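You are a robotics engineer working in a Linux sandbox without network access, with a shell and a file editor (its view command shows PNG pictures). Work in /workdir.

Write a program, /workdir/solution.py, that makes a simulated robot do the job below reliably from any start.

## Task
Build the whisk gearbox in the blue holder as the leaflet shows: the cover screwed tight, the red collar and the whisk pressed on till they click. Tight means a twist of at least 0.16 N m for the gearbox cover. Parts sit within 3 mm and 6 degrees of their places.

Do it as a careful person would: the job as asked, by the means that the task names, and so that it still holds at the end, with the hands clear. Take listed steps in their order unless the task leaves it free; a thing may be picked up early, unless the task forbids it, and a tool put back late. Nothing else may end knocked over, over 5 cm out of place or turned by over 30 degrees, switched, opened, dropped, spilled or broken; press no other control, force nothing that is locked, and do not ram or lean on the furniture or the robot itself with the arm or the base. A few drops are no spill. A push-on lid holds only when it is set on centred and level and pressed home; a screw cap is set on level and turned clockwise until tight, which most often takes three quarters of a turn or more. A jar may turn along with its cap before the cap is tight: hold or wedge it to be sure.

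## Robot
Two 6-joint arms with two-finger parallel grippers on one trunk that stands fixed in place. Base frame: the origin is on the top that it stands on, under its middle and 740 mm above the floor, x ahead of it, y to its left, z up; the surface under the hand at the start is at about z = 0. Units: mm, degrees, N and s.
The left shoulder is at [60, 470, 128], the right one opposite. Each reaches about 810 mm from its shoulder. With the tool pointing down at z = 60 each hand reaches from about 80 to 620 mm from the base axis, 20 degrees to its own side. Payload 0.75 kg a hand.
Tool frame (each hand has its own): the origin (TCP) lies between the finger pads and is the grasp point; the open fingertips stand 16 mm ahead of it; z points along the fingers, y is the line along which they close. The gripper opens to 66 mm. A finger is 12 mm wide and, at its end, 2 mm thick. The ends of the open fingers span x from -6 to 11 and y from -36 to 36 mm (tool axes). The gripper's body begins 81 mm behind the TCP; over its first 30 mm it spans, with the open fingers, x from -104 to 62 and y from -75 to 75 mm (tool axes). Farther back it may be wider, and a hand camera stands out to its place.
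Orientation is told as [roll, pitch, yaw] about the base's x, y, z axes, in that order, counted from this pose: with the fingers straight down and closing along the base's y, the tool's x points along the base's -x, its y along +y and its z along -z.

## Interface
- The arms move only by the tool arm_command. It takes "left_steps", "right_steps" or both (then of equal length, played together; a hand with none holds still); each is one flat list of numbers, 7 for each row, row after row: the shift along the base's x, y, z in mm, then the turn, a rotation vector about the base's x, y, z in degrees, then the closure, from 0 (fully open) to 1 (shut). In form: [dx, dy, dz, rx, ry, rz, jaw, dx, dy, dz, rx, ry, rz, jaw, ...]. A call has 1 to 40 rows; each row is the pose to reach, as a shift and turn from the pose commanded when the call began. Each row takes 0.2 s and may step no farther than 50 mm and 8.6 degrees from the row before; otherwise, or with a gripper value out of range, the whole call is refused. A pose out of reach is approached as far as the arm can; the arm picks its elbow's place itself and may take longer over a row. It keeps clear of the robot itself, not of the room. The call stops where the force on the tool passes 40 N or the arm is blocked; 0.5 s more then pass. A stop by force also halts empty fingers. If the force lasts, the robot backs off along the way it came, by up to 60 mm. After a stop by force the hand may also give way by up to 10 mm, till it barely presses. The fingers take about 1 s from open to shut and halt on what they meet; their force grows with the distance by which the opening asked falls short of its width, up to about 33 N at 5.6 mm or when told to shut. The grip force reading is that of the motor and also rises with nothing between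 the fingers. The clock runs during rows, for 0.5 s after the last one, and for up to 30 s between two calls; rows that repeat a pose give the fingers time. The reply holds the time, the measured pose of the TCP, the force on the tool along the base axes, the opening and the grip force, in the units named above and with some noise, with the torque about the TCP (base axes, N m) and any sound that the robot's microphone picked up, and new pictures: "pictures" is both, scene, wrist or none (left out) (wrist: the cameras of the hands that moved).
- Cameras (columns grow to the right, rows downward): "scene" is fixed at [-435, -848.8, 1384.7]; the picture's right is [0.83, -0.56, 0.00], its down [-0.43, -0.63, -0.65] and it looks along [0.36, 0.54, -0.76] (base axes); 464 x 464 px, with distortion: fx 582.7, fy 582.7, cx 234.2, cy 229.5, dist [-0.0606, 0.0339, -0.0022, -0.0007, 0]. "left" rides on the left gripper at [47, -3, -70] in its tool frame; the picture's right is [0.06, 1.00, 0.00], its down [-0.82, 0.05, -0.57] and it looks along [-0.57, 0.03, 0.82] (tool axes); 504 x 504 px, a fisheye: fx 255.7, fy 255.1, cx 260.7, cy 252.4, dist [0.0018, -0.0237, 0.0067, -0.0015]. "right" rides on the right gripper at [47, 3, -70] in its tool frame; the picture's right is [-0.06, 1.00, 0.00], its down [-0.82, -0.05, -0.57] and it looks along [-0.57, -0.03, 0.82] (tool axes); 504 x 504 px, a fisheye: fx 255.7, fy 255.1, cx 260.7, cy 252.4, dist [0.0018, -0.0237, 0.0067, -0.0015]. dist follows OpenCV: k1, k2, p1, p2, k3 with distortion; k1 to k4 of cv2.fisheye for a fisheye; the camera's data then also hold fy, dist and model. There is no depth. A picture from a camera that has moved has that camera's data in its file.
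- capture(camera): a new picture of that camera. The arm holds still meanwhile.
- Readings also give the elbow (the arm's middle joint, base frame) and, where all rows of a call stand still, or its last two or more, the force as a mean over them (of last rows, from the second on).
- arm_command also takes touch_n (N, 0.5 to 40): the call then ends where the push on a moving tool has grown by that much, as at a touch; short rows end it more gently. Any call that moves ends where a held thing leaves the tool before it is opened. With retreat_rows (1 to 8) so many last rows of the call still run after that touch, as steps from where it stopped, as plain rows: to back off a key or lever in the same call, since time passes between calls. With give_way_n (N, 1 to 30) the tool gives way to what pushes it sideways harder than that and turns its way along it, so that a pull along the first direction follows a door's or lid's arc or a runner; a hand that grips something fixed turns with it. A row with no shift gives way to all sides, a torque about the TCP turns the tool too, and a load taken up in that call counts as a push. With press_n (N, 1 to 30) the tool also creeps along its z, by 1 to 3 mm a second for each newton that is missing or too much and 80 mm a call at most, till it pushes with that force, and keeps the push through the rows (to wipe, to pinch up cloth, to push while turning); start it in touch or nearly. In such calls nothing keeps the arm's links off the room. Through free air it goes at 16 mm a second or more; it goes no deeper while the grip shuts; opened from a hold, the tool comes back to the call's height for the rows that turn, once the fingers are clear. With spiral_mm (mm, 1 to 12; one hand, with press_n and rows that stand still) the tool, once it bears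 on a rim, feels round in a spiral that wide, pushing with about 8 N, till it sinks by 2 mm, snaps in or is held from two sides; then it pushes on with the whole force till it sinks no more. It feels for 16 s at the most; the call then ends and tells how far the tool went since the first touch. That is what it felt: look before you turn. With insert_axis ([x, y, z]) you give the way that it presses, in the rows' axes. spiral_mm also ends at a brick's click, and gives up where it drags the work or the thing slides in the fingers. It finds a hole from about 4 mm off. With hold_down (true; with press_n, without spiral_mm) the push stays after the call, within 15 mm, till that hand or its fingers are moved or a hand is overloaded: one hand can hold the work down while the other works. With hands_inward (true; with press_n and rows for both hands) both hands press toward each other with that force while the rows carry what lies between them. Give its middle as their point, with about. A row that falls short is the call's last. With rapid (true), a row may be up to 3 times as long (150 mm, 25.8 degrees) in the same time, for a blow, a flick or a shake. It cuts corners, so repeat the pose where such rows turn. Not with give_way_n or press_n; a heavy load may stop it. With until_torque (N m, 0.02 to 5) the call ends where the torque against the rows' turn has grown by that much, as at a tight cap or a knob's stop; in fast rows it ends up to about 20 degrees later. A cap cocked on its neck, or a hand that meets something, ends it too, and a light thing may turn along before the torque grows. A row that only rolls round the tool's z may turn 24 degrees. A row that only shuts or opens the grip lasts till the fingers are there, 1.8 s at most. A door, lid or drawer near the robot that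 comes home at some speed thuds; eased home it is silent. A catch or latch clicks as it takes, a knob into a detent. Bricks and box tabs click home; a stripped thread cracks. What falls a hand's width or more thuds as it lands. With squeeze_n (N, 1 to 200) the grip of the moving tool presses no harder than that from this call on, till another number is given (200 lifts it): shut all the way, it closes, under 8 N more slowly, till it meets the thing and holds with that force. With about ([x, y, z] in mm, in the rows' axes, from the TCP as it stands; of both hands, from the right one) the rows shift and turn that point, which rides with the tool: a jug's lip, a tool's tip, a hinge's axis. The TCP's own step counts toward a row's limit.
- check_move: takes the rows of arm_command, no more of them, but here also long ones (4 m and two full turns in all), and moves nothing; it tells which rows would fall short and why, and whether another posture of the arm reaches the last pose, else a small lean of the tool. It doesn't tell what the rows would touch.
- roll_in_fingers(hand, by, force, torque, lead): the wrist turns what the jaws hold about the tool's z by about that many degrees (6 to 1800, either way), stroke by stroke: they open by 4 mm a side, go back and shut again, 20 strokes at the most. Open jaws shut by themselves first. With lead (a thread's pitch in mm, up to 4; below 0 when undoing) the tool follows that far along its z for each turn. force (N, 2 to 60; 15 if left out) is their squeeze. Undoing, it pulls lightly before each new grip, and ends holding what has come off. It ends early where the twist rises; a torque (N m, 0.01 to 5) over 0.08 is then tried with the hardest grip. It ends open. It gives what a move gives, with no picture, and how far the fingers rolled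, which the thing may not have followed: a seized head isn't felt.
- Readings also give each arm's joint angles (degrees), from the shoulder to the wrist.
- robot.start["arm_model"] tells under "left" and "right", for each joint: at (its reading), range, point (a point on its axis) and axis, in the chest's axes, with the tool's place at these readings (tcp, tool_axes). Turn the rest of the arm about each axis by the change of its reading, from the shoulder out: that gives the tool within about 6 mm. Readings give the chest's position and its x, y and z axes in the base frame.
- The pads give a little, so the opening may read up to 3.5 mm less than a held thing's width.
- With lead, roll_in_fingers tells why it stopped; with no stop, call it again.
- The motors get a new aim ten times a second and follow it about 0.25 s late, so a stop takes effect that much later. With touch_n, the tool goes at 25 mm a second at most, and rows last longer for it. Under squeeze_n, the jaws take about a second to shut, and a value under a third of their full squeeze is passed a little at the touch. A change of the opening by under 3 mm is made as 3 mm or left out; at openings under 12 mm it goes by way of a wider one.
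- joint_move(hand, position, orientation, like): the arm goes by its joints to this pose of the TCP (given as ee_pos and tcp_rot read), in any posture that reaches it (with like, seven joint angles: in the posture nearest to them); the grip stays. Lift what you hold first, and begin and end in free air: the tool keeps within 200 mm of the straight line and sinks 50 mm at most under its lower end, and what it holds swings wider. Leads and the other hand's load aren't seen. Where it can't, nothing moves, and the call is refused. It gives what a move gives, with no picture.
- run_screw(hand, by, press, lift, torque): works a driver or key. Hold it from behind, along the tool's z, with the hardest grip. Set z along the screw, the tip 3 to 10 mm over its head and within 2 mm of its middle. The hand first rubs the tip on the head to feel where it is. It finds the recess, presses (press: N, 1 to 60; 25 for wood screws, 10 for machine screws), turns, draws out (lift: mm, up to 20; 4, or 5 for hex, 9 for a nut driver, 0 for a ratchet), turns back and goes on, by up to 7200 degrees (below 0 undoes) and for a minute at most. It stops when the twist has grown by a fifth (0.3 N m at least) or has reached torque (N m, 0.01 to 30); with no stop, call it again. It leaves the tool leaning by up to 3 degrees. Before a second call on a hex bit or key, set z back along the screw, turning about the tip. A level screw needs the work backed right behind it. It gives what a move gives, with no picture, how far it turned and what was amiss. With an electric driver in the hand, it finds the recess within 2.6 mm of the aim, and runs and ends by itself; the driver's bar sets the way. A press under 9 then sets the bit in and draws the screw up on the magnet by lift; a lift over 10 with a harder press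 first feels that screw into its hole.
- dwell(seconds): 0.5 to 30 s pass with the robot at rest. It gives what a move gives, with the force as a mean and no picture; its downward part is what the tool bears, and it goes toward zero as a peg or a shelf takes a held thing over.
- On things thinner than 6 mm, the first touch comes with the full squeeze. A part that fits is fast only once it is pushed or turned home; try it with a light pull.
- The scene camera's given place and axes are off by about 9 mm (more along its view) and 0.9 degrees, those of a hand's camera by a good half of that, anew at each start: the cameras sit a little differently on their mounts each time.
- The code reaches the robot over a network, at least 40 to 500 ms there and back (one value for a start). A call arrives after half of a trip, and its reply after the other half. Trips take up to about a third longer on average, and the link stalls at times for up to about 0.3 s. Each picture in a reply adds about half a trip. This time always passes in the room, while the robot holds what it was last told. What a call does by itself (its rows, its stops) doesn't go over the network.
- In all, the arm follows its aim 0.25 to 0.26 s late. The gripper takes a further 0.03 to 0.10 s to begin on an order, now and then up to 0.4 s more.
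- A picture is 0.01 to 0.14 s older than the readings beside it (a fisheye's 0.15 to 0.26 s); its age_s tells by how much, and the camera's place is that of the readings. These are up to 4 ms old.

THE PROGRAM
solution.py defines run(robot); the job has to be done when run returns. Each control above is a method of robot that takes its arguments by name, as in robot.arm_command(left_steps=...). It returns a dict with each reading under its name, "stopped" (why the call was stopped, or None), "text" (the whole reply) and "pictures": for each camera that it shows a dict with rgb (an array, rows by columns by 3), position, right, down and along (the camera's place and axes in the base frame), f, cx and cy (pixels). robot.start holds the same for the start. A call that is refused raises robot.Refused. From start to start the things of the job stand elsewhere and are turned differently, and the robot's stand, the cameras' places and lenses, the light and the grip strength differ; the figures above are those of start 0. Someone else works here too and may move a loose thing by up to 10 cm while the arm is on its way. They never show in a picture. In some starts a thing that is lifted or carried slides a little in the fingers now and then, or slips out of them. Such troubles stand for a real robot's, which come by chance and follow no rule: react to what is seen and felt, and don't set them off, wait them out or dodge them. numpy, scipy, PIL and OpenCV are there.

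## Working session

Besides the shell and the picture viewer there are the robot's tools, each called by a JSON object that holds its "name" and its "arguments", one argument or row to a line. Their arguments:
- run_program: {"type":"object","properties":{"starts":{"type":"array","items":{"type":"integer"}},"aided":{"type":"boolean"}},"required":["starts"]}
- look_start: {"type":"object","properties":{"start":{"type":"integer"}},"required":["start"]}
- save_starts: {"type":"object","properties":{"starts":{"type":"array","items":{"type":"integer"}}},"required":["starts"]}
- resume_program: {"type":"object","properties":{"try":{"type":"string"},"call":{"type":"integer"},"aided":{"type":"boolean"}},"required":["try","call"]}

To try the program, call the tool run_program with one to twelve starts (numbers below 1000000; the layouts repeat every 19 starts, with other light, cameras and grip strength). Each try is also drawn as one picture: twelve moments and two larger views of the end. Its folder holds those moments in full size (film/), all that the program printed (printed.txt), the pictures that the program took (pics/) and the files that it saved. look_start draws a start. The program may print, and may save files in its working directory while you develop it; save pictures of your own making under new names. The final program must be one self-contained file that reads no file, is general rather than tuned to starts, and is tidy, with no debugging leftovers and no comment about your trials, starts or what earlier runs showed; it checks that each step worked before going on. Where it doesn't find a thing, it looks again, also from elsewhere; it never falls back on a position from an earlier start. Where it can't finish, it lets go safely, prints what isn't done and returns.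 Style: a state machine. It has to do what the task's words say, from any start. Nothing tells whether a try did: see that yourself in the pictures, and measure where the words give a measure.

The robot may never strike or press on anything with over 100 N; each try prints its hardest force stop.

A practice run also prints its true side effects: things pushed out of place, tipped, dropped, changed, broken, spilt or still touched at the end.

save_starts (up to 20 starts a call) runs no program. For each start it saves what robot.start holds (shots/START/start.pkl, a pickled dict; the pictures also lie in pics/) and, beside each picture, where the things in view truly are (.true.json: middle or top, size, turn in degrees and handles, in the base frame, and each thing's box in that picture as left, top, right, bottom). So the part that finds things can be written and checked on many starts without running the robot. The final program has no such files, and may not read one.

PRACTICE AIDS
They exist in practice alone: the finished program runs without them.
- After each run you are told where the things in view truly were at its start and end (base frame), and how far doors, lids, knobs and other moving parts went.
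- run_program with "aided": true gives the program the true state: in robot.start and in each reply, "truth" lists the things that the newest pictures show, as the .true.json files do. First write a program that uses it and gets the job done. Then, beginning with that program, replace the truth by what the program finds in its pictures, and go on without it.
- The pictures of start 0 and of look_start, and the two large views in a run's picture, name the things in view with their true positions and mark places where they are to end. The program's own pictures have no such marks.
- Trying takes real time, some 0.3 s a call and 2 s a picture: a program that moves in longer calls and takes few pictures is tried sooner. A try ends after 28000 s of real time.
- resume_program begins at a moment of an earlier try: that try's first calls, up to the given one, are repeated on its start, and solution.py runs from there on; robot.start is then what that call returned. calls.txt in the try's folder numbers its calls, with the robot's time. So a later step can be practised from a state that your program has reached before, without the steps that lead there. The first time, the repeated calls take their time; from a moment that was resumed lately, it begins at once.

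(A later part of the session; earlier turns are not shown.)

{"name": "run_program", "arguments": {
  "starts": [171,172,173,174,175,176,177,178,179,181,188,189],
  "aided": false
}}

```text
start 171: the program ran to its end; ended at 933 s after 329 calls; force stops 0; side effects: none; picture: runs/042_start171/film.png
truly, at the start (base frame, mm): brass pinion middle [438.0, 190.0, 9.0], turned 21.0 degrees; yellow bell gear middle [124.0, -207.0, 17.0], turned -64.0 degrees; pin deck middle [168.0, -297.0, 17.0], turned -64.0 degrees; spindle gear middle [210.0, -165.0, 24.0], turned -64.0 degrees; brass bush middle [348.0, 318.0, 9.0], turned -83.0 degrees; spindle bearing middle [356.0, 253.0, 8.0], turned -83.0 degrees; white planet gear middle [225.0, 304.0, 9.0], turned -83.0 degrees; black planet gear middle [287.0, 311.0, 9.0], turned -83.0 degrees; white planet gear middle [233.0, 239.0, 9.0], turned -83.0 degrees; black planet gear middle [294.0, 246.0, 9.0], turned -83.0 degrees; white planet gear middle [240.0, 174.0, 9.0], turned -83.0 degrees; black planet gear middle [302.0, 182.0, 9.0], turned -83.0 degrees; gearbox cover middle [254.0, -255.0, 38.0], turned -64.0 degrees; nose collar middle [363.0, 189.0, 9.0], turned -83.0 degrees; wire whisk middle [388.0, -29.0, 23.0], turned -51.0 degrees; whisk block middle [364.0, 13.0, 9.0], turned -98.0 degrees
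truly, at the end (base frame, mm): gearbox cover middle [250.0, 10.0, 60.0], turned -51.0 degrees; nose collar middle [250.0, 10.0, 91.0], turned -118.0 degrees; wire whisk middle [251.0, 13.0, 151.0], turned -15.0 degrees; white gear tray middle [187.0, -232.0, 8.0], turned -64.0 degrees; blue gear tray middle [294.0, 246.0, 8.0], turned -83.0 degrees; gear base middle [250.0, 10.0, 26.0], turned -91.0 degrees; whisk block middle [364.0, 13.0, 9.0], turned -98.0 degrees; leaflet middle [603.0, 83.0, 133.0], turned -95.0 degrees
The gearbox is built.

start 172: the program ran to its end; ended at 872 s after 343 calls; force stops 0; side effects: none; picture: runs/042_start172/film.png
truly, at the start (base frame, mm): brass pinion middle [413.0, -211.0, 9.0], turned 154.0 degrees; yellow bell gear middle [208.0, -237.0, 17.0], turned -101.0 degrees; pin deck middle [189.0, -335.0, 17.0], turned -101.0 degrees; spindle gear middle [301.0, -255.0, 24.0], turned -101.0 degrees; brass bush middle [248.0, 237.0, 9.0], turned -123.0 degrees; spindle bearing middle [212.0, 183.0, 8.0], turned -123.0 degrees; white planet gear middle [143.0, 305.0, 9.0], turned -123.0 degrees; black planet gear middle [196.0, 271.0, 9.0], turned -123.0 degrees; white planet gear middle [108.0, 250.0, 9.0], turned -123.0 degrees; black planet gear middle [160.0, 216.0, 9.0], turned -123.0 degrees; white planet gear middle [73.0, 196.0, 9.0], turned -123.0 degrees; black planet gear middle [125.0, 162.0, 9.0], turned -123.0 degrees; gearbox cover middle [282.0, -353.0, 38.0], turned -101.0 degrees; nose collar middle [177.0, 128.0, 9.0], turned -123.0 degrees; wire whisk middle [291.0, -158.0, 15.0], turned -104.0 degrees; whisk block middle [325.0, -40.0, 9.0], turned -90.0 degrees
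truly, at the end (base frame, mm): spindle gear middle [200.0, -40.0, 73.0], turned -112.0 degrees; gearbox cover middle [200.0, -40.0, 60.0], turned -54.0 degrees; nose collar middle [200.0, -40.0, 91.0], turned -139.0 degrees; wire whisk middle [198.0, -39.0, 151.0], turned -161.0 degrees; white gear tray middle [242.0, -294.0, 8.0], turned -101.0 degrees; blue gear tray middle [160.0, 216.0, 8.0], turned -123.0 degrees; gear base middle [200.0, -40.0, 26.0], turned -90.0 degrees; whisk block middle [325.0, -40.0, 9.0], turned -90.0 degrees; leaflet middle [568.0, -61.0, 133.0], turned -81.0 degrees
The gearbox is built.

start 173: the program ran to its end; ended at 828 s after 330 calls; force stops 0; side effects: none; picture: runs/042_start173/film.png
truly, at the start (base frame, mm): brass pinion middle [162.0, -148.0, 9.0], turned -139.0 degrees; yellow bell gear middle [258.0, -210.0, 17.0], turned -85.0 degrees; pin deck middle [266.0, -310.0, 17.0], turned -85.0 degrees; spindle gear middle [352.0, -202.0, 24.0], turned -85.0 degrees; brass bush middle [337.0, 323.0, 9.0], turned -92.0 degrees; spindle bearing middle [334.0, 258.0, 8.0], turned -92.0 degrees; white planet gear middle [213.0, 328.0, 9.0], turned -92.0 degrees; black planet gear middle [275.0, 326.0, 9.0], turned -92.0 degrees; white planet gear middle [210.0, 263.0, 9.0], turned -92.0 degrees; black planet gear middle [272.0, 261.0, 9.0], turned -92.0 degrees; white planet gear middle [208.0, 198.0, 9.0], turned -92.0 degrees; black planet gear middle [270.0, 196.0, 9.0], turned -92.0 degrees; gearbox cover middle [361.0, -302.0, 38.0], turned -85.0 degrees; nose collar middle [332.0, 193.0, 9.0], turned -92.0 degrees; wire whisk middle [358.0, 39.0, 15.0], turned -91.0 degrees; white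 gear tray middle [307.0, -256.0, 8.0], turned -85.0 degrees
truly, at the end (base frame, mm): gearbox cover middle [250.0, 10.0, 60.0], turned -54.0 degrees; nose collar middle [250.0, 10.0, 91.0], turned -115.0 degrees; wire whisk middle [252.0, 8.0, 151.0], turned 37.0 degrees; blue gear tray middle [272.0, 261.0, 8.0], turned -92.0 degrees; white gear tray middle [307.0, -256.0, 8.0], turned -85.0 degrees; gear base middle [250.0, 10.0, 26.0], turned -90.0 degrees; whisk block middle [397.0, 2.0, 9.0], turned -96.0 degrees
The gearbox is built.

start 174: the program ran to its end; ended at 847 s after 360 calls; force stops 0; side effects: none; picture: runs/042_start174/film.png
truly, at the start (base frame, mm): brass pinion middle [322.0, -48.0, 9.0], turned -71.0 degrees; yellow bell gear middle [194.0, -212.0, 17.0], turned -87.0 degrees; pin deck middle [199.0, -312.0, 17.0], turned -87.0 degrees; spindle gear middle [289.0, -207.0, 24.0], turned -87.0 degrees; brass bush middle [315.0, 363.0, 9.0], turned -82.0 degrees; spindle bearing middle [324.0, 299.0, 8.0], turned -82.0 degrees; white planet gear middle [192.0, 347.0, 9.0], turned -82.0 degrees; black planet gear middle [254.0, 355.0, 9.0], turned -82.0 degrees; white planet gear middle [201.0, 282.0, 9.0], turned -82.0 degrees; black planet gear middle [262.0, 290.0, 9.0], turned -82.0 degrees; white planet gear middle [209.0, 218.0, 9.0], turned -82.0 degrees; black planet gear middle [271.0, 226.0, 9.0], turned -82.0 degrees; gearbox cover middle [294.0, -307.0, 38.0], turned -87.0 degrees; nose collar middle [332.0, 234.0, 9.0], turned -82.0 degrees; wire whisk middle [298.0, 116.0, 15.0], turned -125.0 degrees; white gear tray middle [241.0, -260.0, 8.0], turned -87.0 degrees
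truly, at the end (base frame, mm): gearbox cover middle [250.0, 10.0, 60.0], turned -55.0 degrees; nose collar middle [250.0, 10.0, 91.0], turned -68.0 degrees; wire whisk middle [252.0, 9.0, 151.0], turned 58.0 degrees; blue gear tray middle [262.0, 290.0, 8.0], turned -82.0 degrees; white gear tray middle [241.0, -260.0, 8.0], turned -87.0 degrees; gear base middle [250.0, 10.0, 26.0], turned -88.0 degrees; whisk block middle [375.0, 10.0, 9.0], turned -90.0 degrees; leaflet middle [564.0, -39.0, 133.0], turned -96.0 degrees
Trouble: the spindle gear has tilted in the fingers
The gearbox is built.

start 175: the program ran to its end; ended at 1185 s after 408 calls; force stops 0; side effects: none; picture: runs/042_start175/film.png
truly, at the start (base frame, mm): brass pinion middle [225.0, -57.0, 9.0], turned 141.0 degrees; yellow bell gear middle [171.0, -209.0, 17.0], turned -100.0 degrees; pin deck middle [153.0, -308.0, 17.0], turned -100.0 degrees; spindle gear middle [265.0, -226.0, 24.0], turned -100.0 degrees; brass bush middle [324.0, 286.0, 9.0], turned -98.0 degrees; spindle bearing middle [316.0, 222.0, 8.0], turned -98.0 degrees; white planet gear middle [202.0, 302.0, 9.0], turned -98.0 degrees; black planet gear middle [263.0, 294.0, 9.0], turned -98.0 degrees; white planet gear middle [193.0, 238.0, 9.0], turned -98.0 degrees; black planet gear middle [254.0, 230.0, 9.0], turned -98.0 degrees; white planet gear middle [184.0, 174.0, 9.0], turned -98.0 degrees; black planet gear middle [246.0, 165.0, 9.0], turned -98.0 degrees; gearbox cover middle [247.0, -325.0, 38.0], turned -100.0 degrees; nose collar middle [307.0, 157.0, 9.0], turned -98.0 degrees; wire whisk middle [284.0, -37.0, 24.0], turned 18.0 degrees; blue gear tray middle [254.0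, 230.0, 8.0], turned -98.0 degrees
truly, at the end (base frame, mm): gearbox cover middle [150.0, 10.0, 60.0], turned -117.0 degrees; nose collar middle [150.0, 10.0, 91.0], turned -8.0 degrees; wire whisk middle [149.0, 10.0, 151.0], turned 5.0 degrees; white gear tray middle [206.0, -267.0, 8.0], turned -100.0 degrees; blue gear tray middle [254.0, 230.0, 8.0], turned -98.0 degrees; whisk block middle [251.0, -17.0, 9.0], turned -88.0 degrees; gear base middle [150.0, 10.0, 26.0], turned -90.0 degrees; leaflet middle [520.0, -33.0, 133.0], turned -81.0 degrees
Trouble: something is in the way of the hand
Trouble: the wire whisk does not click
Trouble: the wire whisk does not click
Trouble: the wire whisk does not click
The gearbox is built.

start 176: the program ran to its end; ended at 854 s after 321 calls; force stops 0; side effects: none; picture: runs/042_start176/film.png
truly, at the start (base frame, mm): brass pinion middle [461.0, 98.0, 9.0], turned 29.0 degrees; yellow bell gear middle [188.0, -182.0, 17.0], turned -109.0 degrees; pin deck middle [156.0, -276.0, 17.0], turned -109.0 degrees; spindle gear middle [278.0, -212.0, 24.0], turned -109.0 degrees; brass bush middle [217.0, 325.0, 9.0], turned -72.0 degrees; spindle bearing middle [237.0, 263.0, 8.0], turned -72.0 degrees; white planet gear middle [99.0, 286.0, 9.0], turned -72.0 degrees; black planet gear middle [158.0, 306.0, 9.0], turned -72.0 degrees; white planet gear middle [119.0, 225.0, 9.0], turned -72.0 degrees; black planet gear middle [178.0, 244.0, 9.0], turned -72.0 degrees; white planet gear middle [140.0, 163.0, 9.0], turned -72.0 degrees; black planet gear middle [199.0, 182.0, 9.0], turned -72.0 degrees; gearbox cover middle [246.0, -307.0, 38.0], turned -109.0 degrees; nose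 collar middle [257.0, 201.0, 9.0], turned -72.0 degrees; wire whisk middle [347.0, -44.0, 24.0], turned 61.0 degrees; gear base middle [250.0, 10.0, 26.0], turned -90.0 degrees
truly, at the end (base frame, mm): gearbox cover middle [250.0, 10.0, 60.0], turned -93.0 degrees; nose collar middle [250.0, 10.0, 91.0], turned -61.0 degrees; wire whisk middle [250.0, 10.0, 151.0], turned -11.0 degrees; white gear tray middle [215.0, -243.0, 8.0], turned -109.0 degrees; blue gear tray middle [178.0, 244.0, 8.0], turned -72.0 degrees; gear base middle [250.0, 10.0, 26.0], turned -89.0 degrees; whisk block middle [375.0, 10.0, 9.0], turned -90.0 degrees
Trouble: the white planet gear is not where it was seen
The gearbox is built.

start 177: the program ran to its end; ended at 883 s after 341 calls; force stops 0; side effects: none; picture: runs/042_start177/film.png
truly, at the start (base frame, mm): brass pinion middle [377.0, 267.0, 9.0], turned 56.0 degrees; yellow bell gear middle [188.0, -247.0, 17.0], turned -82.0 degrees; pin deck middle [201.0, -346.0, 17.0], turned -82.0 degrees; spindle gear middle [282.0, -234.0, 24.0], turned -82.0 degrees; brass bush middle [267.0, 309.0, 9.0], turned -79.0 degrees; spindle bearing middle [280.0, 246.0, 8.0], turned -79.0 degrees; white planet gear middle [146.0, 285.0, 9.0], turned -79.0 degrees; black planet gear middle [206.0, 297.0, 9.0], turned -79.0 degrees; white planet gear middle [158.0, 221.0, 9.0], turned -79.0 degrees; black planet gear middle [219.0, 233.0, 9.0], turned -79.0 degrees; white planet gear middle [171.0, 157.0, 9.0], turned -79.0 degrees; black planet gear middle [232.0, 170.0, 9.0], turned -79.0 degrees; gearbox cover middle [296.0, -333.0, 38.0], turned -82.0 degrees; nose collar middle [293.0, 182.0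, 9.0], turned -79.0 degrees; wire whisk middle [175.0, -121.0, 15.0], turned -132.0 degrees; whisk block middle [325.0, -40.0, 9.0], turned -90.0 degrees
truly, at the end (base frame, mm): spindle gear middle [200.0, -39.0, 73.0], turned -66.0 degrees; gearbox cover middle [200.0, -40.0, 60.0], turned -51.0 degrees; nose collar middle [200.0, -40.0, 91.0], turned -123.0 degrees; wire whisk middle [199.0, -38.0, 151.0], turned 34.0 degrees; white gear tray middle [239.0, -290.0, 8.0], turned -82.0 degrees; blue gear tray middle [219.0, 233.0, 8.0], turned -79.0 degrees; gear base middle [200.0, -40.0, 26.0], turned -89.0 degrees; whisk block middle [325.0, -40.0, 9.0], turned -90.0 degrees; leaflet middle [541.0, 26.0, 133.0], turned -80.0 degrees
The gearbox is built.

start 178: the program ran to its end; ended at 848 s after 347 calls; force stops 0; side effects: none; picture: runs/042_start178/film.png
truly, at the start (base frame, mm): brass pinion middle [298.0, 62.0, 9.0], turned 93.0 degrees; yellow bell gear middle [225.0, -177.0, 17.0], turned -126.0 degrees; pin deck middle [166.0, -257.0, 17.0], turned -126.0 degrees; spindle gear middle [302.0, -233.0, 24.0], turned -126.0 degrees; brass bush middle [372.0, 300.0, 9.0], turned -90.0 degrees; spindle bearing middle [372.0, 235.0, 8.0], turned -90.0 degrees; white planet gear middle [248.0, 300.0, 9.0], turned -90.0 degrees; black planet gear middle [310.0, 300.0, 9.0], turned -90.0 degrees; white planet gear middle [248.0, 235.0, 9.0], turned -90.0 degrees; black planet gear middle [310.0, 235.0, 9.0], turned -90.0 degrees; white planet gear middle [248.0, 170.0, 9.0], turned -90.0 degrees; black planet gear middle [310.0, 170.0, 9.0], turned -90.0 degrees; gearbox cover middle [243.0, -313.0, 38.0], turned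 -126.0 degrees; nose collar middle [372.0, 170.0, 9.0], turned -90.0 degrees; wire whisk middle [126.0, 12.0, 15.0], turned 158.0 degrees; blue gear tray middle [310.0, 235.0, 8.0], turned -90.0 degrees
truly, at the end (base frame, mm): gearbox cover middle [250.0, 10.0, 60.0], turned -112.0 degrees; nose collar middle [250.0, 10.0, 91.0], turned -105.0 degrees; wire whisk middle [252.0, 10.0, 151.0], turned 72.0 degrees; white gear tray middle [232.0, -244.0, 8.0], turned -126.0 degrees; blue gear tray middle [310.0, 235.0, 8.0], turned -90.0 degrees; gear base middle [250.0, 10.0, 26.0], turned -90.0 degrees; whisk block middle [375.0, 10.0, 9.0], turned -90.0 degrees; leaflet middle [555.0, 41.0, 133.0], turned -83.0 degrees
Trouble: the wire whisk does not click
The gearbox is built.

start 179: the program ran to its end; ended at 1009 s after 398 calls; force stops 1, the hardest at 40 N; side effects: none; picture: runs/042_start179/film.png
truly, at the start (base frame, mm): brass pinion middle [123.0, -82.0, 9.0], turned 138.0 degrees; yellow bell gear middle [267.0, -314.0, 17.0], turned -79.0 degrees; pin deck middle [285.0, -412.0, 17.0], turned -79.0 degrees; spindle gear middle [361.0, -297.0, 24.0], turned -79.0 degrees; brass bush middle [340.0, 240.0, 9.0], turned -92.0 degrees; spindle bearing middle [337.0, 175.0, 8.0], turned -92.0 degrees; white planet gear middle [216.0, 245.0, 9.0], turned -92.0 degrees; black planet gear middle [278.0, 243.0, 9.0], turned -92.0 degrees; white planet gear middle [214.0, 180.0, 9.0], turned -92.0 degrees; black planet gear middle [275.0, 178.0, 9.0], turned -92.0 degrees; white planet gear middle [211.0, 116.0, 9.0], turned -92.0 degrees; black planet gear middle [273.0, 113.0, 9.0], turned -92.0 degrees; gearbox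 cover middle [379.0, -395.0, 38.0], turned -79.0 degrees; nose collar middle [335.0, 110.0, 9.0], turned -92.0 degrees; wire whisk middle [21.0, -205.0, 15.0], turned -168.0 degrees; blue gear tray middle [275.0, 178.0, 8.0], turned -92.0 degrees
truly, at the end (base frame, mm): yellow bell gear middle [249.0, -90.0, 49.0], turned -78.0 degrees; pin deck middle [249.0, -89.0, 49.0], turned -90.0 degrees; spindle gear middle [361.0, -297.0, 24.0], turned -79.0 degrees; brass bush middle [340.0, 242.0, 9.0], turned -93.0 degrees; spindle bearing middle [338.0, 180.0, 8.0], turned -92.0 degrees; black planet gear middle [243.0, -78.0, 57.0], turned -105.0 degrees; black planet gear middle [242.0, -100.0, 57.0], turned -135.0 degrees; black planet gear middle [262.0, -89.0, 57.0], turned -16.0 degrees; gearbox cover middle [379.0, -395.0, 38.0], turned -79.0 degrees; nose collar middle [334.0, 112.0, 9.0], turned -93.0 degrees; wire whisk middle [21.0, -205.0, 15.0], turned -168.0 degrees; white gear tray middle [321.0, -355.0, 8.0], turned -79.0 degrees; blue gear tray middle [275.0, 180.0, 8.0], turned -93.0 degrees; gear base middle [250.0, -90.0, 26.0], turned -90.0 degrees; whisk block middle [375.0, -90.0, 9.0], turned -90.0 degrees; leaflet middle [600.0, -146.0, 133.0], turned -94.0 degrees
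Trouble: the black planet gear is not where it was seen
Trouble: stopped in row 7 (right hand): the force on the tool passed its limit at 40 N (the readings are from after the stop) (hand on the other arm); the commanded pose is now the measured one
Trouble: the black planet gear is not in its place
Trouble: the black planet gear is not where it was seen
Trouble: no hand can take the black planet gear
Trouble: the black planet gear is not where it was seen
Trouble: no hand can take the black planet gear
Trouble: no hand can take the black planet gear
Trouble: no hand can take the black planet gear
Trouble: the fingers shut to 23 mm on the black planet gear
Trouble: no hand can take the black planet gear
Trouble: the black planet gear is not where it was seen
Trouble: the black planet gear is not where it was seen
Trouble: something is in the way of the hand
Trouble: the black planet gear is not where it was seen
Trouble: the black planet gear is not where it was seen
Not done: set the black planet gear, set the spindle gear, set the brass bush, set the spindle bearing, set the gearbox cover, set the nose collar, set the wire whisk

start 181: the program ran to its end; ended at 892 s after 325 calls; force stops 0; side effects: none; picture: runs/042_start181/film.png
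truly, at the start (base frame, mm): brass pinion middle [450.0, 160.0, 9.0], turned -124.0 degrees; yellow bell gear middle [243.0, -200.0, 17.0], turned -84.0 degrees; pin deck middle [252.0, -300.0, 17.0], turned -84.0 degrees; spindle gear middle [337.0, -191.0, 24.0], turned -84.0 degrees; brass bush middle [358.0, 339.0, 9.0], turned -82.0 degrees; spindle bearing middle [368.0, 275.0, 8.0], turned -82.0 degrees; white planet gear middle [236.0, 321.0, 9.0], turned -82.0 degrees; black planet gear middle [297.0, 330.0, 9.0], turned -82.0 degrees; white planet gear middle [245.0, 257.0, 9.0], turned -82.0 degrees; black planet gear middle [306.0, 266.0, 9.0], turned -82.0 degrees; white planet gear middle [254.0, 193.0, 9.0], turned -82.0 degrees; black planet gear middle [315.0, 201.0, 9.0], turned -82.0 degrees; gearbox cover middle [347.0, -290.0, 38.0], turned -84.0 degrees; nose collar middle [377.0, 210.0, 9.0], turned -82.0 degrees; wire whisk middle [405.0, 2.0, 24.0], turned -40.0 degrees; blue gear tray middle [306.0, 266.0, 8.0], turned -82.0 degrees
truly, at the end (base frame, mm): gearbox cover middle [250.0, 10.0, 60.0], turned -53.0 degrees; nose collar middle [250.0, 10.0, 91.0], turned -109.0 degrees; wire whisk middle [248.0, 10.0, 151.0], turned 29.0 degrees; blue gear tray middle [306.0, 266.0, 8.0], turned -82.0 degrees; white gear tray middle [292.0, -246.0, 8.0], turned -84.0 degrees; gear base middle [250.0, 10.0, 26.0], turned -89.0 degrees; whisk block middle [370.0, 31.0, 9.0], turned -104.0 degrees
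The gearbox is built.

start 188: the program ran to its end; ended at 989 s after 421 calls; force stops 0; side effects: none; picture: runs/042_start188/film.png
truly, at the start (base frame, mm): brass pinion middle [-4.0, 233.0, 9.0], turned -126.0 degrees; yellow bell gear middle [156.0, -49.0, 17.0], turned -90.0 degrees; pin deck middle [156.0, -149.0, 17.0], turned -90.0 degrees; spindle gear middle [251.0, -48.0, 24.0], turned -90.0 degrees; brass bush middle [336.0, 412.0, 9.0], turned -90.0 degrees; spindle bearing middle [336.0, 347.0, 8.0], turned -90.0 degrees; white planet gear middle [212.0, 413.0, 9.0], turned -90.0 degrees; black planet gear middle [274.0, 413.0, 9.0], turned -90.0 degrees; white planet gear middle [212.0, 348.0, 9.0], turned -90.0 degrees; black planet gear middle [274.0, 348.0, 9.0], turned -90.0 degrees; white planet gear middle [211.0, 283.0, 9.0], turned -90.0 degrees; black planet gear middle [273.0, 283.0, 9.0], turned -90.0 degrees; gearbox cover middle [252.0, -148.0, 38.0], turned -90.0 degrees; nose collar middle [335.0, 282.0, 9.0], turned -90.0 degrees; wire whisk middle [317.0, 74.0, 15.0], turned -8.0 degrees; blue gear tray middle [274.0, 348.0, 8.0], turned -90.0 degrees
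truly, at the end (base frame, mm): gearbox cover middle [150.0, 110.0, 60.0], turned -159.0 degrees; nose collar middle [150.0, 110.0, 91.0], turned -123.0 degrees; wire whisk middle [152.0, 108.0, 151.0], turned 42.0 degrees; blue gear tray middle [273.0, 348.0, 8.0], turned -90.0 degrees; whisk block middle [265.0, 127.0, 9.0], turned -90.0 degrees; gear base middle [150.0, 110.0, 26.0], turned -91.0 degrees; white gear tray middle [201.0, -99.0, 8.0], turned -90.0 degrees; leaflet middle [527.0, 117.0, 133.0], turned -97.0 degrees
Trouble: the white planet gear is not where it was seen
Trouble: the black planet gear has tilted in the fingers
Trouble: the wire whisk does not click
The gearbox is built.

start 189: the program ran to its end; ended at 851 s after 344 calls; force stops 0; side effects: none; picture: runs/042_start189/film.png
truly, at the start (base frame, mm): brass pinion middle [311.0, 58.0, 9.0], turned 28.0 degrees; yellow bell gear middle [114.0, -176.0, 17.0], turned -103.0 degrees; pin deck middle [92.0, -274.0, 17.0], turned -103.0 degrees; spindle gear middle [207.0, -197.0, 24.0], turned -103.0 degrees; brass bush middle [261.0, 297.0, 9.0], turned -84.0 degrees; spindle bearing middle [267.0, 232.0, 8.0], turned -84.0 degrees; white planet gear middle [137.0, 285.0, 9.0], turned -84.0 degrees; black planet gear middle [199.0, 291.0, 9.0], turned -84.0 degrees; white planet gear middle [144.0, 220.0, 9.0], turned -84.0 degrees; black planet gear middle [205.0, 226.0, 9.0], turned -84.0 degrees; white planet gear middle [150.0, 155.0, 9.0], turned -84.0 degrees; black planet gear middle [212.0, 161.0, 9.0], turned -84.0 degrees; gearbox cover middle [184.0, -295.0, 38.0], turned -103.0 degrees; nose collar middle [273.0, 167.0, 9.0], turned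 -84.0 degrees; wire whisk middle [211.0, -14.0, 15.0], turned -179.0 degrees; whisk block middle [275.0, 10.0, 9.0], turned -90.0 degrees
truly, at the end (base frame, mm): gearbox cover middle [150.0, 10.0, 60.0], turned -148.0 degrees; nose collar middle [150.0, 10.0, 91.0], turned -98.0 degrees; wire whisk middle [152.0, 11.0, 151.0], turned -95.0 degrees; blue gear tray middle [205.0, 226.0, 8.0], turned -84.0 degrees; white gear tray middle [147.0, -235.0, 8.0], turned -103.0 degrees; whisk block middle [275.0, 10.0, 9.0], turned -90.0 degrees; gear base middle [150.0, 10.0, 26.0], turned -91.0 degrees; leaflet middle [484.0, 25.0, 133.0], turned -103.0 degrees
Trouble: the spindle gear is not where it was seen
The gearbox is built.
```

```bash
cd /workdir; ls runs/042_start179 runs/042_start179/film; wc -l runs/042_start179/calls.txt; grep -n -i "stop" runs/042_start179/calls.txt | cut -c1-200 | head; sed -n 150,230p runs/042_start179/calls.txt | cut -c1-220
```

```text
runs/042_start179:
calls.txt
film
film.png
pics
printed.txt
solution.py

runs/042_start179/film:
00_0s.png
01_46s.png
02_72s.png
03_133s.png
04_187s.png
05_235s.png
06_331s.png
07_413s.png
08_577s.png
09_796s.png
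10_882s.png
11_1009s.png
398 runs/042_start179/calls.txt
150 361.7 s arm_command
151 362.3 s check_move
152 367.2 s arm_command
153 369.3 s arm_command
154 370.9 s arm_command
155 372.2 s arm_command
156 373.3 s arm_command
157 375.8 s arm_command
158 377.5 s arm_command
159 378.8 s arm_command
160 380.2 s arm_command
161 381.3 s arm_command
162 383.6 s arm_command
163 386.0 s check_move
164 389.1 s arm_command
165 389.2 s check_move
166 392.3 s arm_command
167 393.8 s arm_command
168 396.0 s check_move
169 399.7 s arm_command
170 401.8 s arm_command
171 403.7 s arm_command
172 405.4 s arm_command
173 406.0 s check_move
174 411.3 s arm_command
175 413.2 s arm_command
176 414.7 s arm_command
177 415.8 s arm_command
178 418.0 s arm_command
179 419.7 s arm_command
180 421.1 s arm_command
181 422.5 s arm_command
182 425.0 s arm_command
183 425.5 s check_move
184 429.6 s arm_command
185 434.8 s check_move
186 440.3 s arm_command
187 442.4 s arm_command
188 444.1 s arm_command
189 445.4 s arm_command
190 446.7 s arm_command
191 448.0 s arm_command
192 449.6 s arm_command
193 450.4 s check_move
194 452.3 s arm_command
195 453.7 s arm_command
196 455.1 s check_move
197 457.0 s arm_command
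198 460.3 s arm_command
199 461.4 s arm_command
200 463.8 s arm_command
201 466.4 s arm_command
202 468.9 s check_move
203 470.8 s arm_command
204 472.9 s arm_command
205 474.3 s arm_command
206 475.4 s arm_command
207 477.1 s arm_command
208 477.7 s check_move
209 482.4 s arm_command
210 484.7 s arm_command
211 486.5 s arm_command
212 487.8 s arm_command
213 489.0 s arm_command
214 490.1 s arm_command
215 492.6 s arm_command
216 494.4 s arm_command
217 495.7 s arm_command
218 497.3 s arm_command
219 499.8 s arm_command
220 501.4 s arm_command
221 501.7 s check_move
222 504.9 s arm_command
223 507.8 s check_move
224 510.5 s arm_command
225 510.7 s check_move
226 512.8 s arm_command
227 515.6 s check_move
228 517.8 s arm_command
229 518.0 s check_move
230 521.1 s arm_command
```

View /workdir/runs/042_start179/film.png

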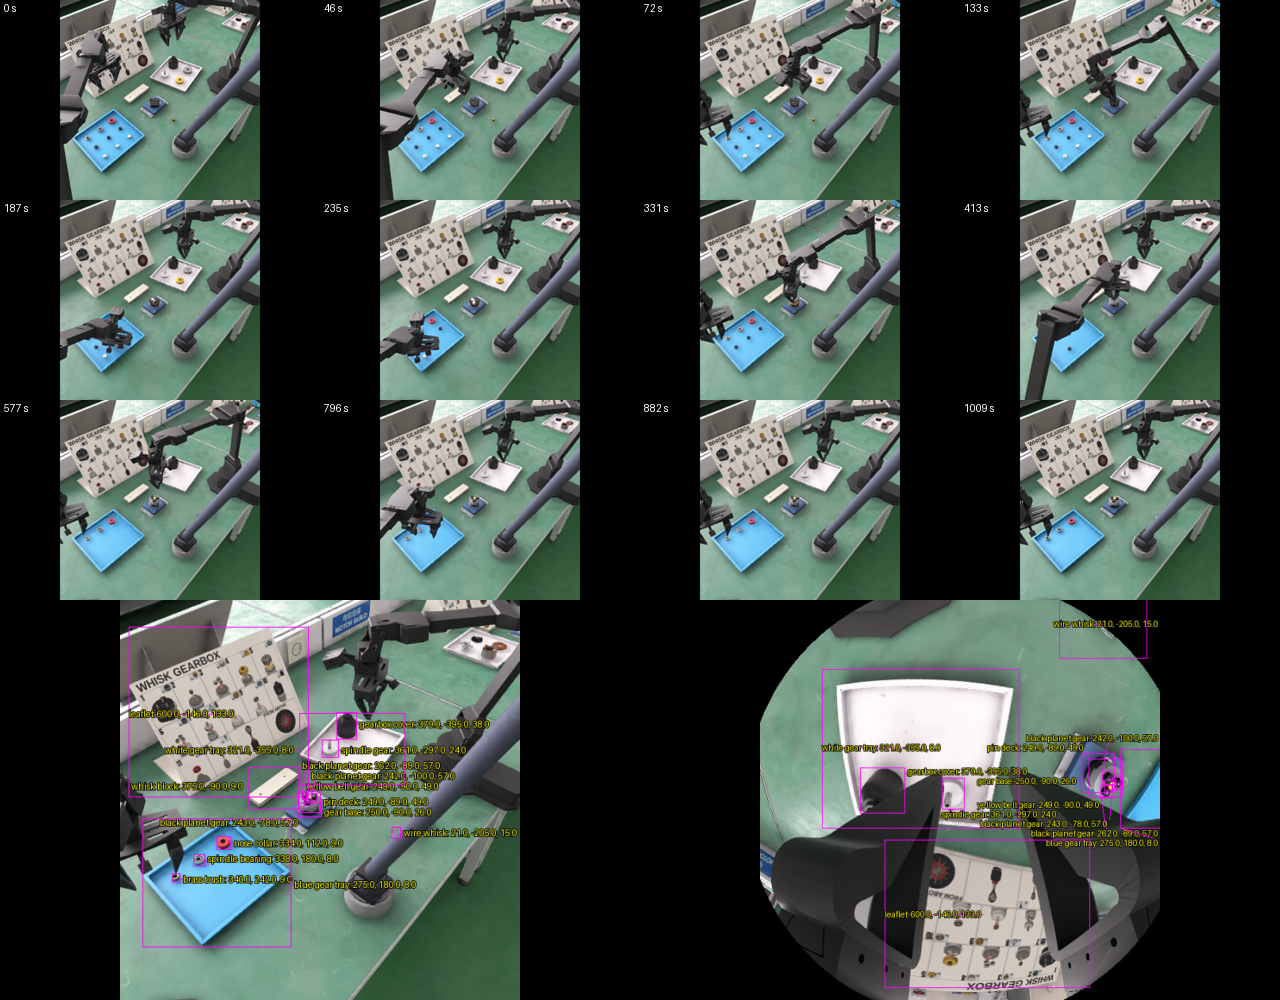

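```bash
cd /workdir; cat src/40_arm.py
```

```text
# ---------------------------------------------------------------- arms

FINGERTIP = np.array([4.1, 0.0, 15.6])
FULL_OPENING = 66.0


class Trouble(Exception):
    """A step did not work out; it may be tried again."""


class OutOfReach(Trouble):
    """No arm can get to a place."""


def finger_outline(opening, sides=(0, 1)):
    """Points on the fingers' inner (0) and outer (1) sides, in the tool frame."""
    z = np.r_[np.arange(16, -20, -4), np.arange(-24, -81, -8)]
    levels = [-81, -45, -15, 0, 16]
    rear, front, thickness = (np.interp(z, levels, sizes) for sizes in
                              ([-30, -23, -12.5, -7, -1], [30, 21, 15, 12, 9.3], [42, 33, 16, 9, 2.5]))
    return np.vstack([np.stack([x, finger * (opening / 2 + side * thickness), z], 1)
                      for finger in (1, -1) for x in (rear, (rear + front) / 2, front) for side in sides])


def hand_outline(opening):
    """Points on the fingers, the gripper's body, the camera and the wrist, in the tool frame."""
    body = np.stack(np.meshgrid(np.linspace(-104, 62, 9), np.linspace(-75, 75, 8), [-81, -125]), -1).reshape(-1, 3)
    camera = [[x, y, -60] for x in (42, 66) for y in (-20, 0, 20)]
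    wrist = [Edges.circle(50, z, ANY, 10).points for z in (-160, -200, -240)]
    return np.vstack([finger_outline(min(opening, FULL_OPENING)), body, camera, *wrist])


class Arm:
    """Moves one hand to true poses, allowing for the arm's errors and its joints' friction."""

    MOST_ROWS, MOST_INWARD_SWING, CRUISE = 40, 75.0, 85.0
    DEGREES_PER_NM = np.array([0.15, 0.15, 0.15, 0.3, 0.2, 0.5])

    def __init__(self, robot, side, bench):
        self.robot, self.side, self.bench = robot, side, bench
        self.chain = Chain(robot.start, side)
        self.sign = np.sign(self.chain.shoulder[1])
        self.home = Pose([240, 300 * self.sign, 200], tool_axes(-20 * self.sign))
        self.asked_opening = FULL_OPENING
        self.load = None
        self.read(robot.start)
        self.aims = self.idle_aims()
        self.eye = Eye(bench.belief, self.chain, self.picture, self.chain.forward(self.joints))
        self.eye.fit_fingers(self.picture, self.opening)

    def read(self, reply):
        self.reply, self.picture = reply, (reply.get('pictures') or {}).get(self.side)
        told = Pose(self.reading('ee_pos'), tool_axes(*self.reading('tcp_rot')[::-1]))
        rounded = self.reading('joint angles')[Chain.JOINTS]
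        exact = self.chain.solve(told, rounded)
        self.joints = exact if exact is not None and np.abs(exact - rounded).max() < 0.5 else rounded
        self.opening = float(self.reading('opening'))
        self.bench.clicked |= 'snap' in str(reply.get('heard'))

    def reading(self, name):
        return np.array(self.reply[f'{self.side}_{name}'], float)

    @property
    def true_joints(self):
        return self.joints + self.eye.bias(self.joints)

    @property
    def tool(self):
        return self.chain.forward(self.true_joints)

    def give(self, pose):
        """How far each joint's aim lies from it to bear the weight, and how far it must lead to overcome friction."""
        reach = length((pose.p - self.chain.shoulder)[:2])
        return (np.array([0, -0.0019 * reach, 0, 0, 0, 0]),
                np.array([0.12, max(0.25, 0.0026 * reach - 0.4), 0.37, 0.16, 0.22, 0.14]))

    def idle_aims(self):
        return self.joints + self.give(self.chain.forward(self.joints))[0]

    def line(self, goal, pace, start=None):
        """Poses along the straight way to the goal, at most pace mm apart."""
        start = start or self.tool
        gap = start.gap(goal)
        count = int(np.ceil(max(length(gap[:3]) / pace, length(gap[3:]) / 5, 1)))
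        return [start.moved(gap * k / count) for k in range(1, count + 1)]

    def bend(self, joints):
        """How far each joint's aim must lead for the fingertips to push down with one newton."""
        tool, points, axes = self.chain.links(joints)
        return self.DEGREES_PER_NM * dot(axes, np.cross(tool(FINGERTIP) - points, -Z)) / 1000

    def rows(self, poses, push=0.0):
        """The rows that take the tool through these poses, with the joints' aims and their readings in the last.

        push: the downward force that builds up on the way.
        """
        joints, true, origin, rows = self.joints, self.true_joints, self.chain.forward(self.aims), []
        lead = self.aims - joints - self.give(origin)[0]
        for pose, force in zip(poses, np.minimum(np.linspace(0, 1.4 * push, len(poses)), push)):
            true = self.chain.solve(pose, true)
            if true is None:
                raise Trouble('a place is out of reach')
            following = true - self.eye.bias(true - self.eye.bias(joints))
            sag, play = self.give(pose)
            sag = sag + force * self.bend(true)
            lead = np.clip(np.clip(lead, -play, play) + 12 * (following - joints), -play, play)
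            joints = following
            row = np.r_[origin.gap(self.chain.forward(joints + sag + lead)), 1 - self.asked_opening / FULL_OPENING]
            if rows and length(row[3:6] - rows[-1][3:6]) > 180:
                row[3:6] -= 360 * unit(row[3:6])
            rows.append(row)
        count = int(max(length(rows[0][:3]) / 45, length(rows[0][3:6]) / 8)) + 1
        easing = [np.r_[rows[0][:6] * k / count, rows[0][6]] for k in range(1, count)]
        return np.array(easing + rows), joints + sag + lead, joints

    def steps(self, rows):
        return {f'{self.side}_steps': [float(value) for value in np.ravel(rows)]}

    def follow(self, poses, look=False, rest=1, contact=False, push=0.0, **options):
        """Plays the poses, one a row; with contact, the hand may end pressed against something."""
        rows, aims, expected = self.rows(poses + poses[-1:] * (rest + look), push)
        if len(rows) > self.MOST_ROWS and len(poses) > 1:
            self.follow(poses[:len(poses) // 2], False, 0, contact, push, **options)
            if not self.reply['stopped']:
                self.follow(poses[len(poses) // 2:], look, rest, contact, push, **options)
            return
        self.read(self.robot.arm_command(**self.steps(rows), pictures='wrist' if look else 'none', **options))
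        error, stopped = self.joints - expected, self.reply['stopped']
        self.aims = aims if contact else aims + 0.4 * error / max(1.0, np.abs(error).max())
        if not stopped and ('out of reach' in self.reply['text'] or (np.abs(error).max() > 5 and not contact)):
            stopped = 'the arm falls short'
        if stopped:
            self.aims = self.idle_aims()
            harmless = 'torque' in stopped if 'until_torque' in options else 'left the tool' in stopped and self.load is None
            if not harmless:
                raise Trouble(stopped)
            if not contact:
                self.move(poses[-1], 5, look=look)

    def move(self, goal, pace=30.0, **options):
        self.follow(self.line(goal, pace), **options)

    def settle(self, goal, tolerance, pace=4.0):
        """Moves to the goal and corrects till it is within the tolerance along the tool's axes."""
        for count in range(-1, 6):
            miss = np.abs((goal.p - self.tool.p) @ goal.R)
            if (miss < np.multiply(tolerance, 1 + 0.08 * count ** 2)).all():
                return
            if count == 5 or (count > 0 and miss.max() > 6):
                break
            self.move(goal, pace)
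        raise Trouble('something is in the way of the hand')

    def stand(self, look=False, **options):
        """A call whose rows stand still."""
        row = [0, 0, 0, 0, 0, 0, 1 - self.asked_opening / FULL_OPENING]
        self.read(self.robot.arm_command(**self.steps([row] * 3), pictures='wrist' if look else 'none', **options))

    def set_opening(self, opening, squeeze=200, look=False):
        """Works the fingers while the hand stands still."""
        self.asked_opening = min(opening, FULL_OPENING)
        self.stand(look, squeeze_n=squeeze)

    def look(self, afresh=False):
        """The hand camera's view from where the arm stands; afresh, the fixtures are sought all over it."""
        picture, self.picture = self.picture or self.robot.capture(camera=self.side)['pictures'][self.side], None
        view = self.eye.view(picture, self.joints, self.opening)
        self.bench.learn(view, afresh, self.load)
        return view

    def awkwardness(self, pose, rise=0.0, twist=0.0):
        """How ill the pose, and one as much higher as rise, suit the arm; twist is the wrist's roll wished for."""
        joints = self.chain.reach(pose + rise * Z)
        low = self.chain.reach(pose) if rise and joints is not None else joints
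        if low is None:
            return np.inf
        swing = joints[0] - self.eye.bias(joints)[0] - self.MOST_INWARD_SWING
        elbow, wrist = joints[2], min(joints[4], low[4])
        if swing > 0 or elbow < 18 or wrist < 15 or abs(joints[3] - low[3]) > 90:
            return np.inf
        strains = [(55 - elbow) / 6, (35 - wrist) / 8, (joints[4] - 104) / 6, swing + 2, abs(joints[5] - twist) / 70]
        return np.square(np.maximum(strains, 0)).sum()

    def route(self, goal, obstacles):
        """Poses that go up, across as low as is safe, and down to the goal."""
        start, best, least = self.tool, None, np.inf
        outline = hand_outline(max(self.opening, self.asked_opening))
        outline = outline if self.load is None else np.vstack([outline, self.load])
        for detour in ([], [self.home]):
            for height in np.arange(min(start.p[2], goal.p[2]), 300, 15):
                up, *others = (pose.at_height(max(height, pose.p[2])) for pose in (start, *detour, goal))
                joints = [self.chain.solve(up, self.true_joints)] + [self.chain.reach(pose) for pose in others]
                if any(angles is None for angles in joints) or height / 2 > least:
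                    break
                joints[0] = np.clip(joints[0], *(self.chain.limits + self.eye.bias(joints[0])[:, None] + [4, -4]).T)
                up = self.chain.forward(joints[0])
                across = [pose for ends in zip(joints, joints[1:]) for pose in self.chain.sweep(*ends, 30)]
                points = np.array([pose(outline) for pose in [up] + across])
                room = obstacles.clearances(points)
                low = max(0.0, self.CRUISE - points[..., 2].min(1).max()) * (length((goal.p - start.p)[:2]) > 60)
                cost = np.square(np.maximum(0, 25 - room)).sum() + height / 2 + 2 * low + 100 * len(detour)
                if room.min() > 2 and cost < least:
                    best, least = self.line(up, 15) + across + self.line(goal, 15, across[-1]), cost
        return best

    def can_follow(self, poses):
        """Whether the robot expects to get through these poses."""
        rows = self.rows(poses)[0]
        rows = rows[::-(len(rows) // self.MOST_ROWS + 1)][::-1]
        return 'fall short' not in self.robot.check_move(**self.steps(rows))['text']

    def travel(self, goal, obstacles, onward=(), **options):
        """Goes to the goal if there is a way there and on through the onward poses; tells whether it did."""
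        poses = self.route(goal, obstacles)
        if poses is None or not self.can_follow(poses + list(onward)):
            return False
        self.follow(poses, **options)
        return True
```

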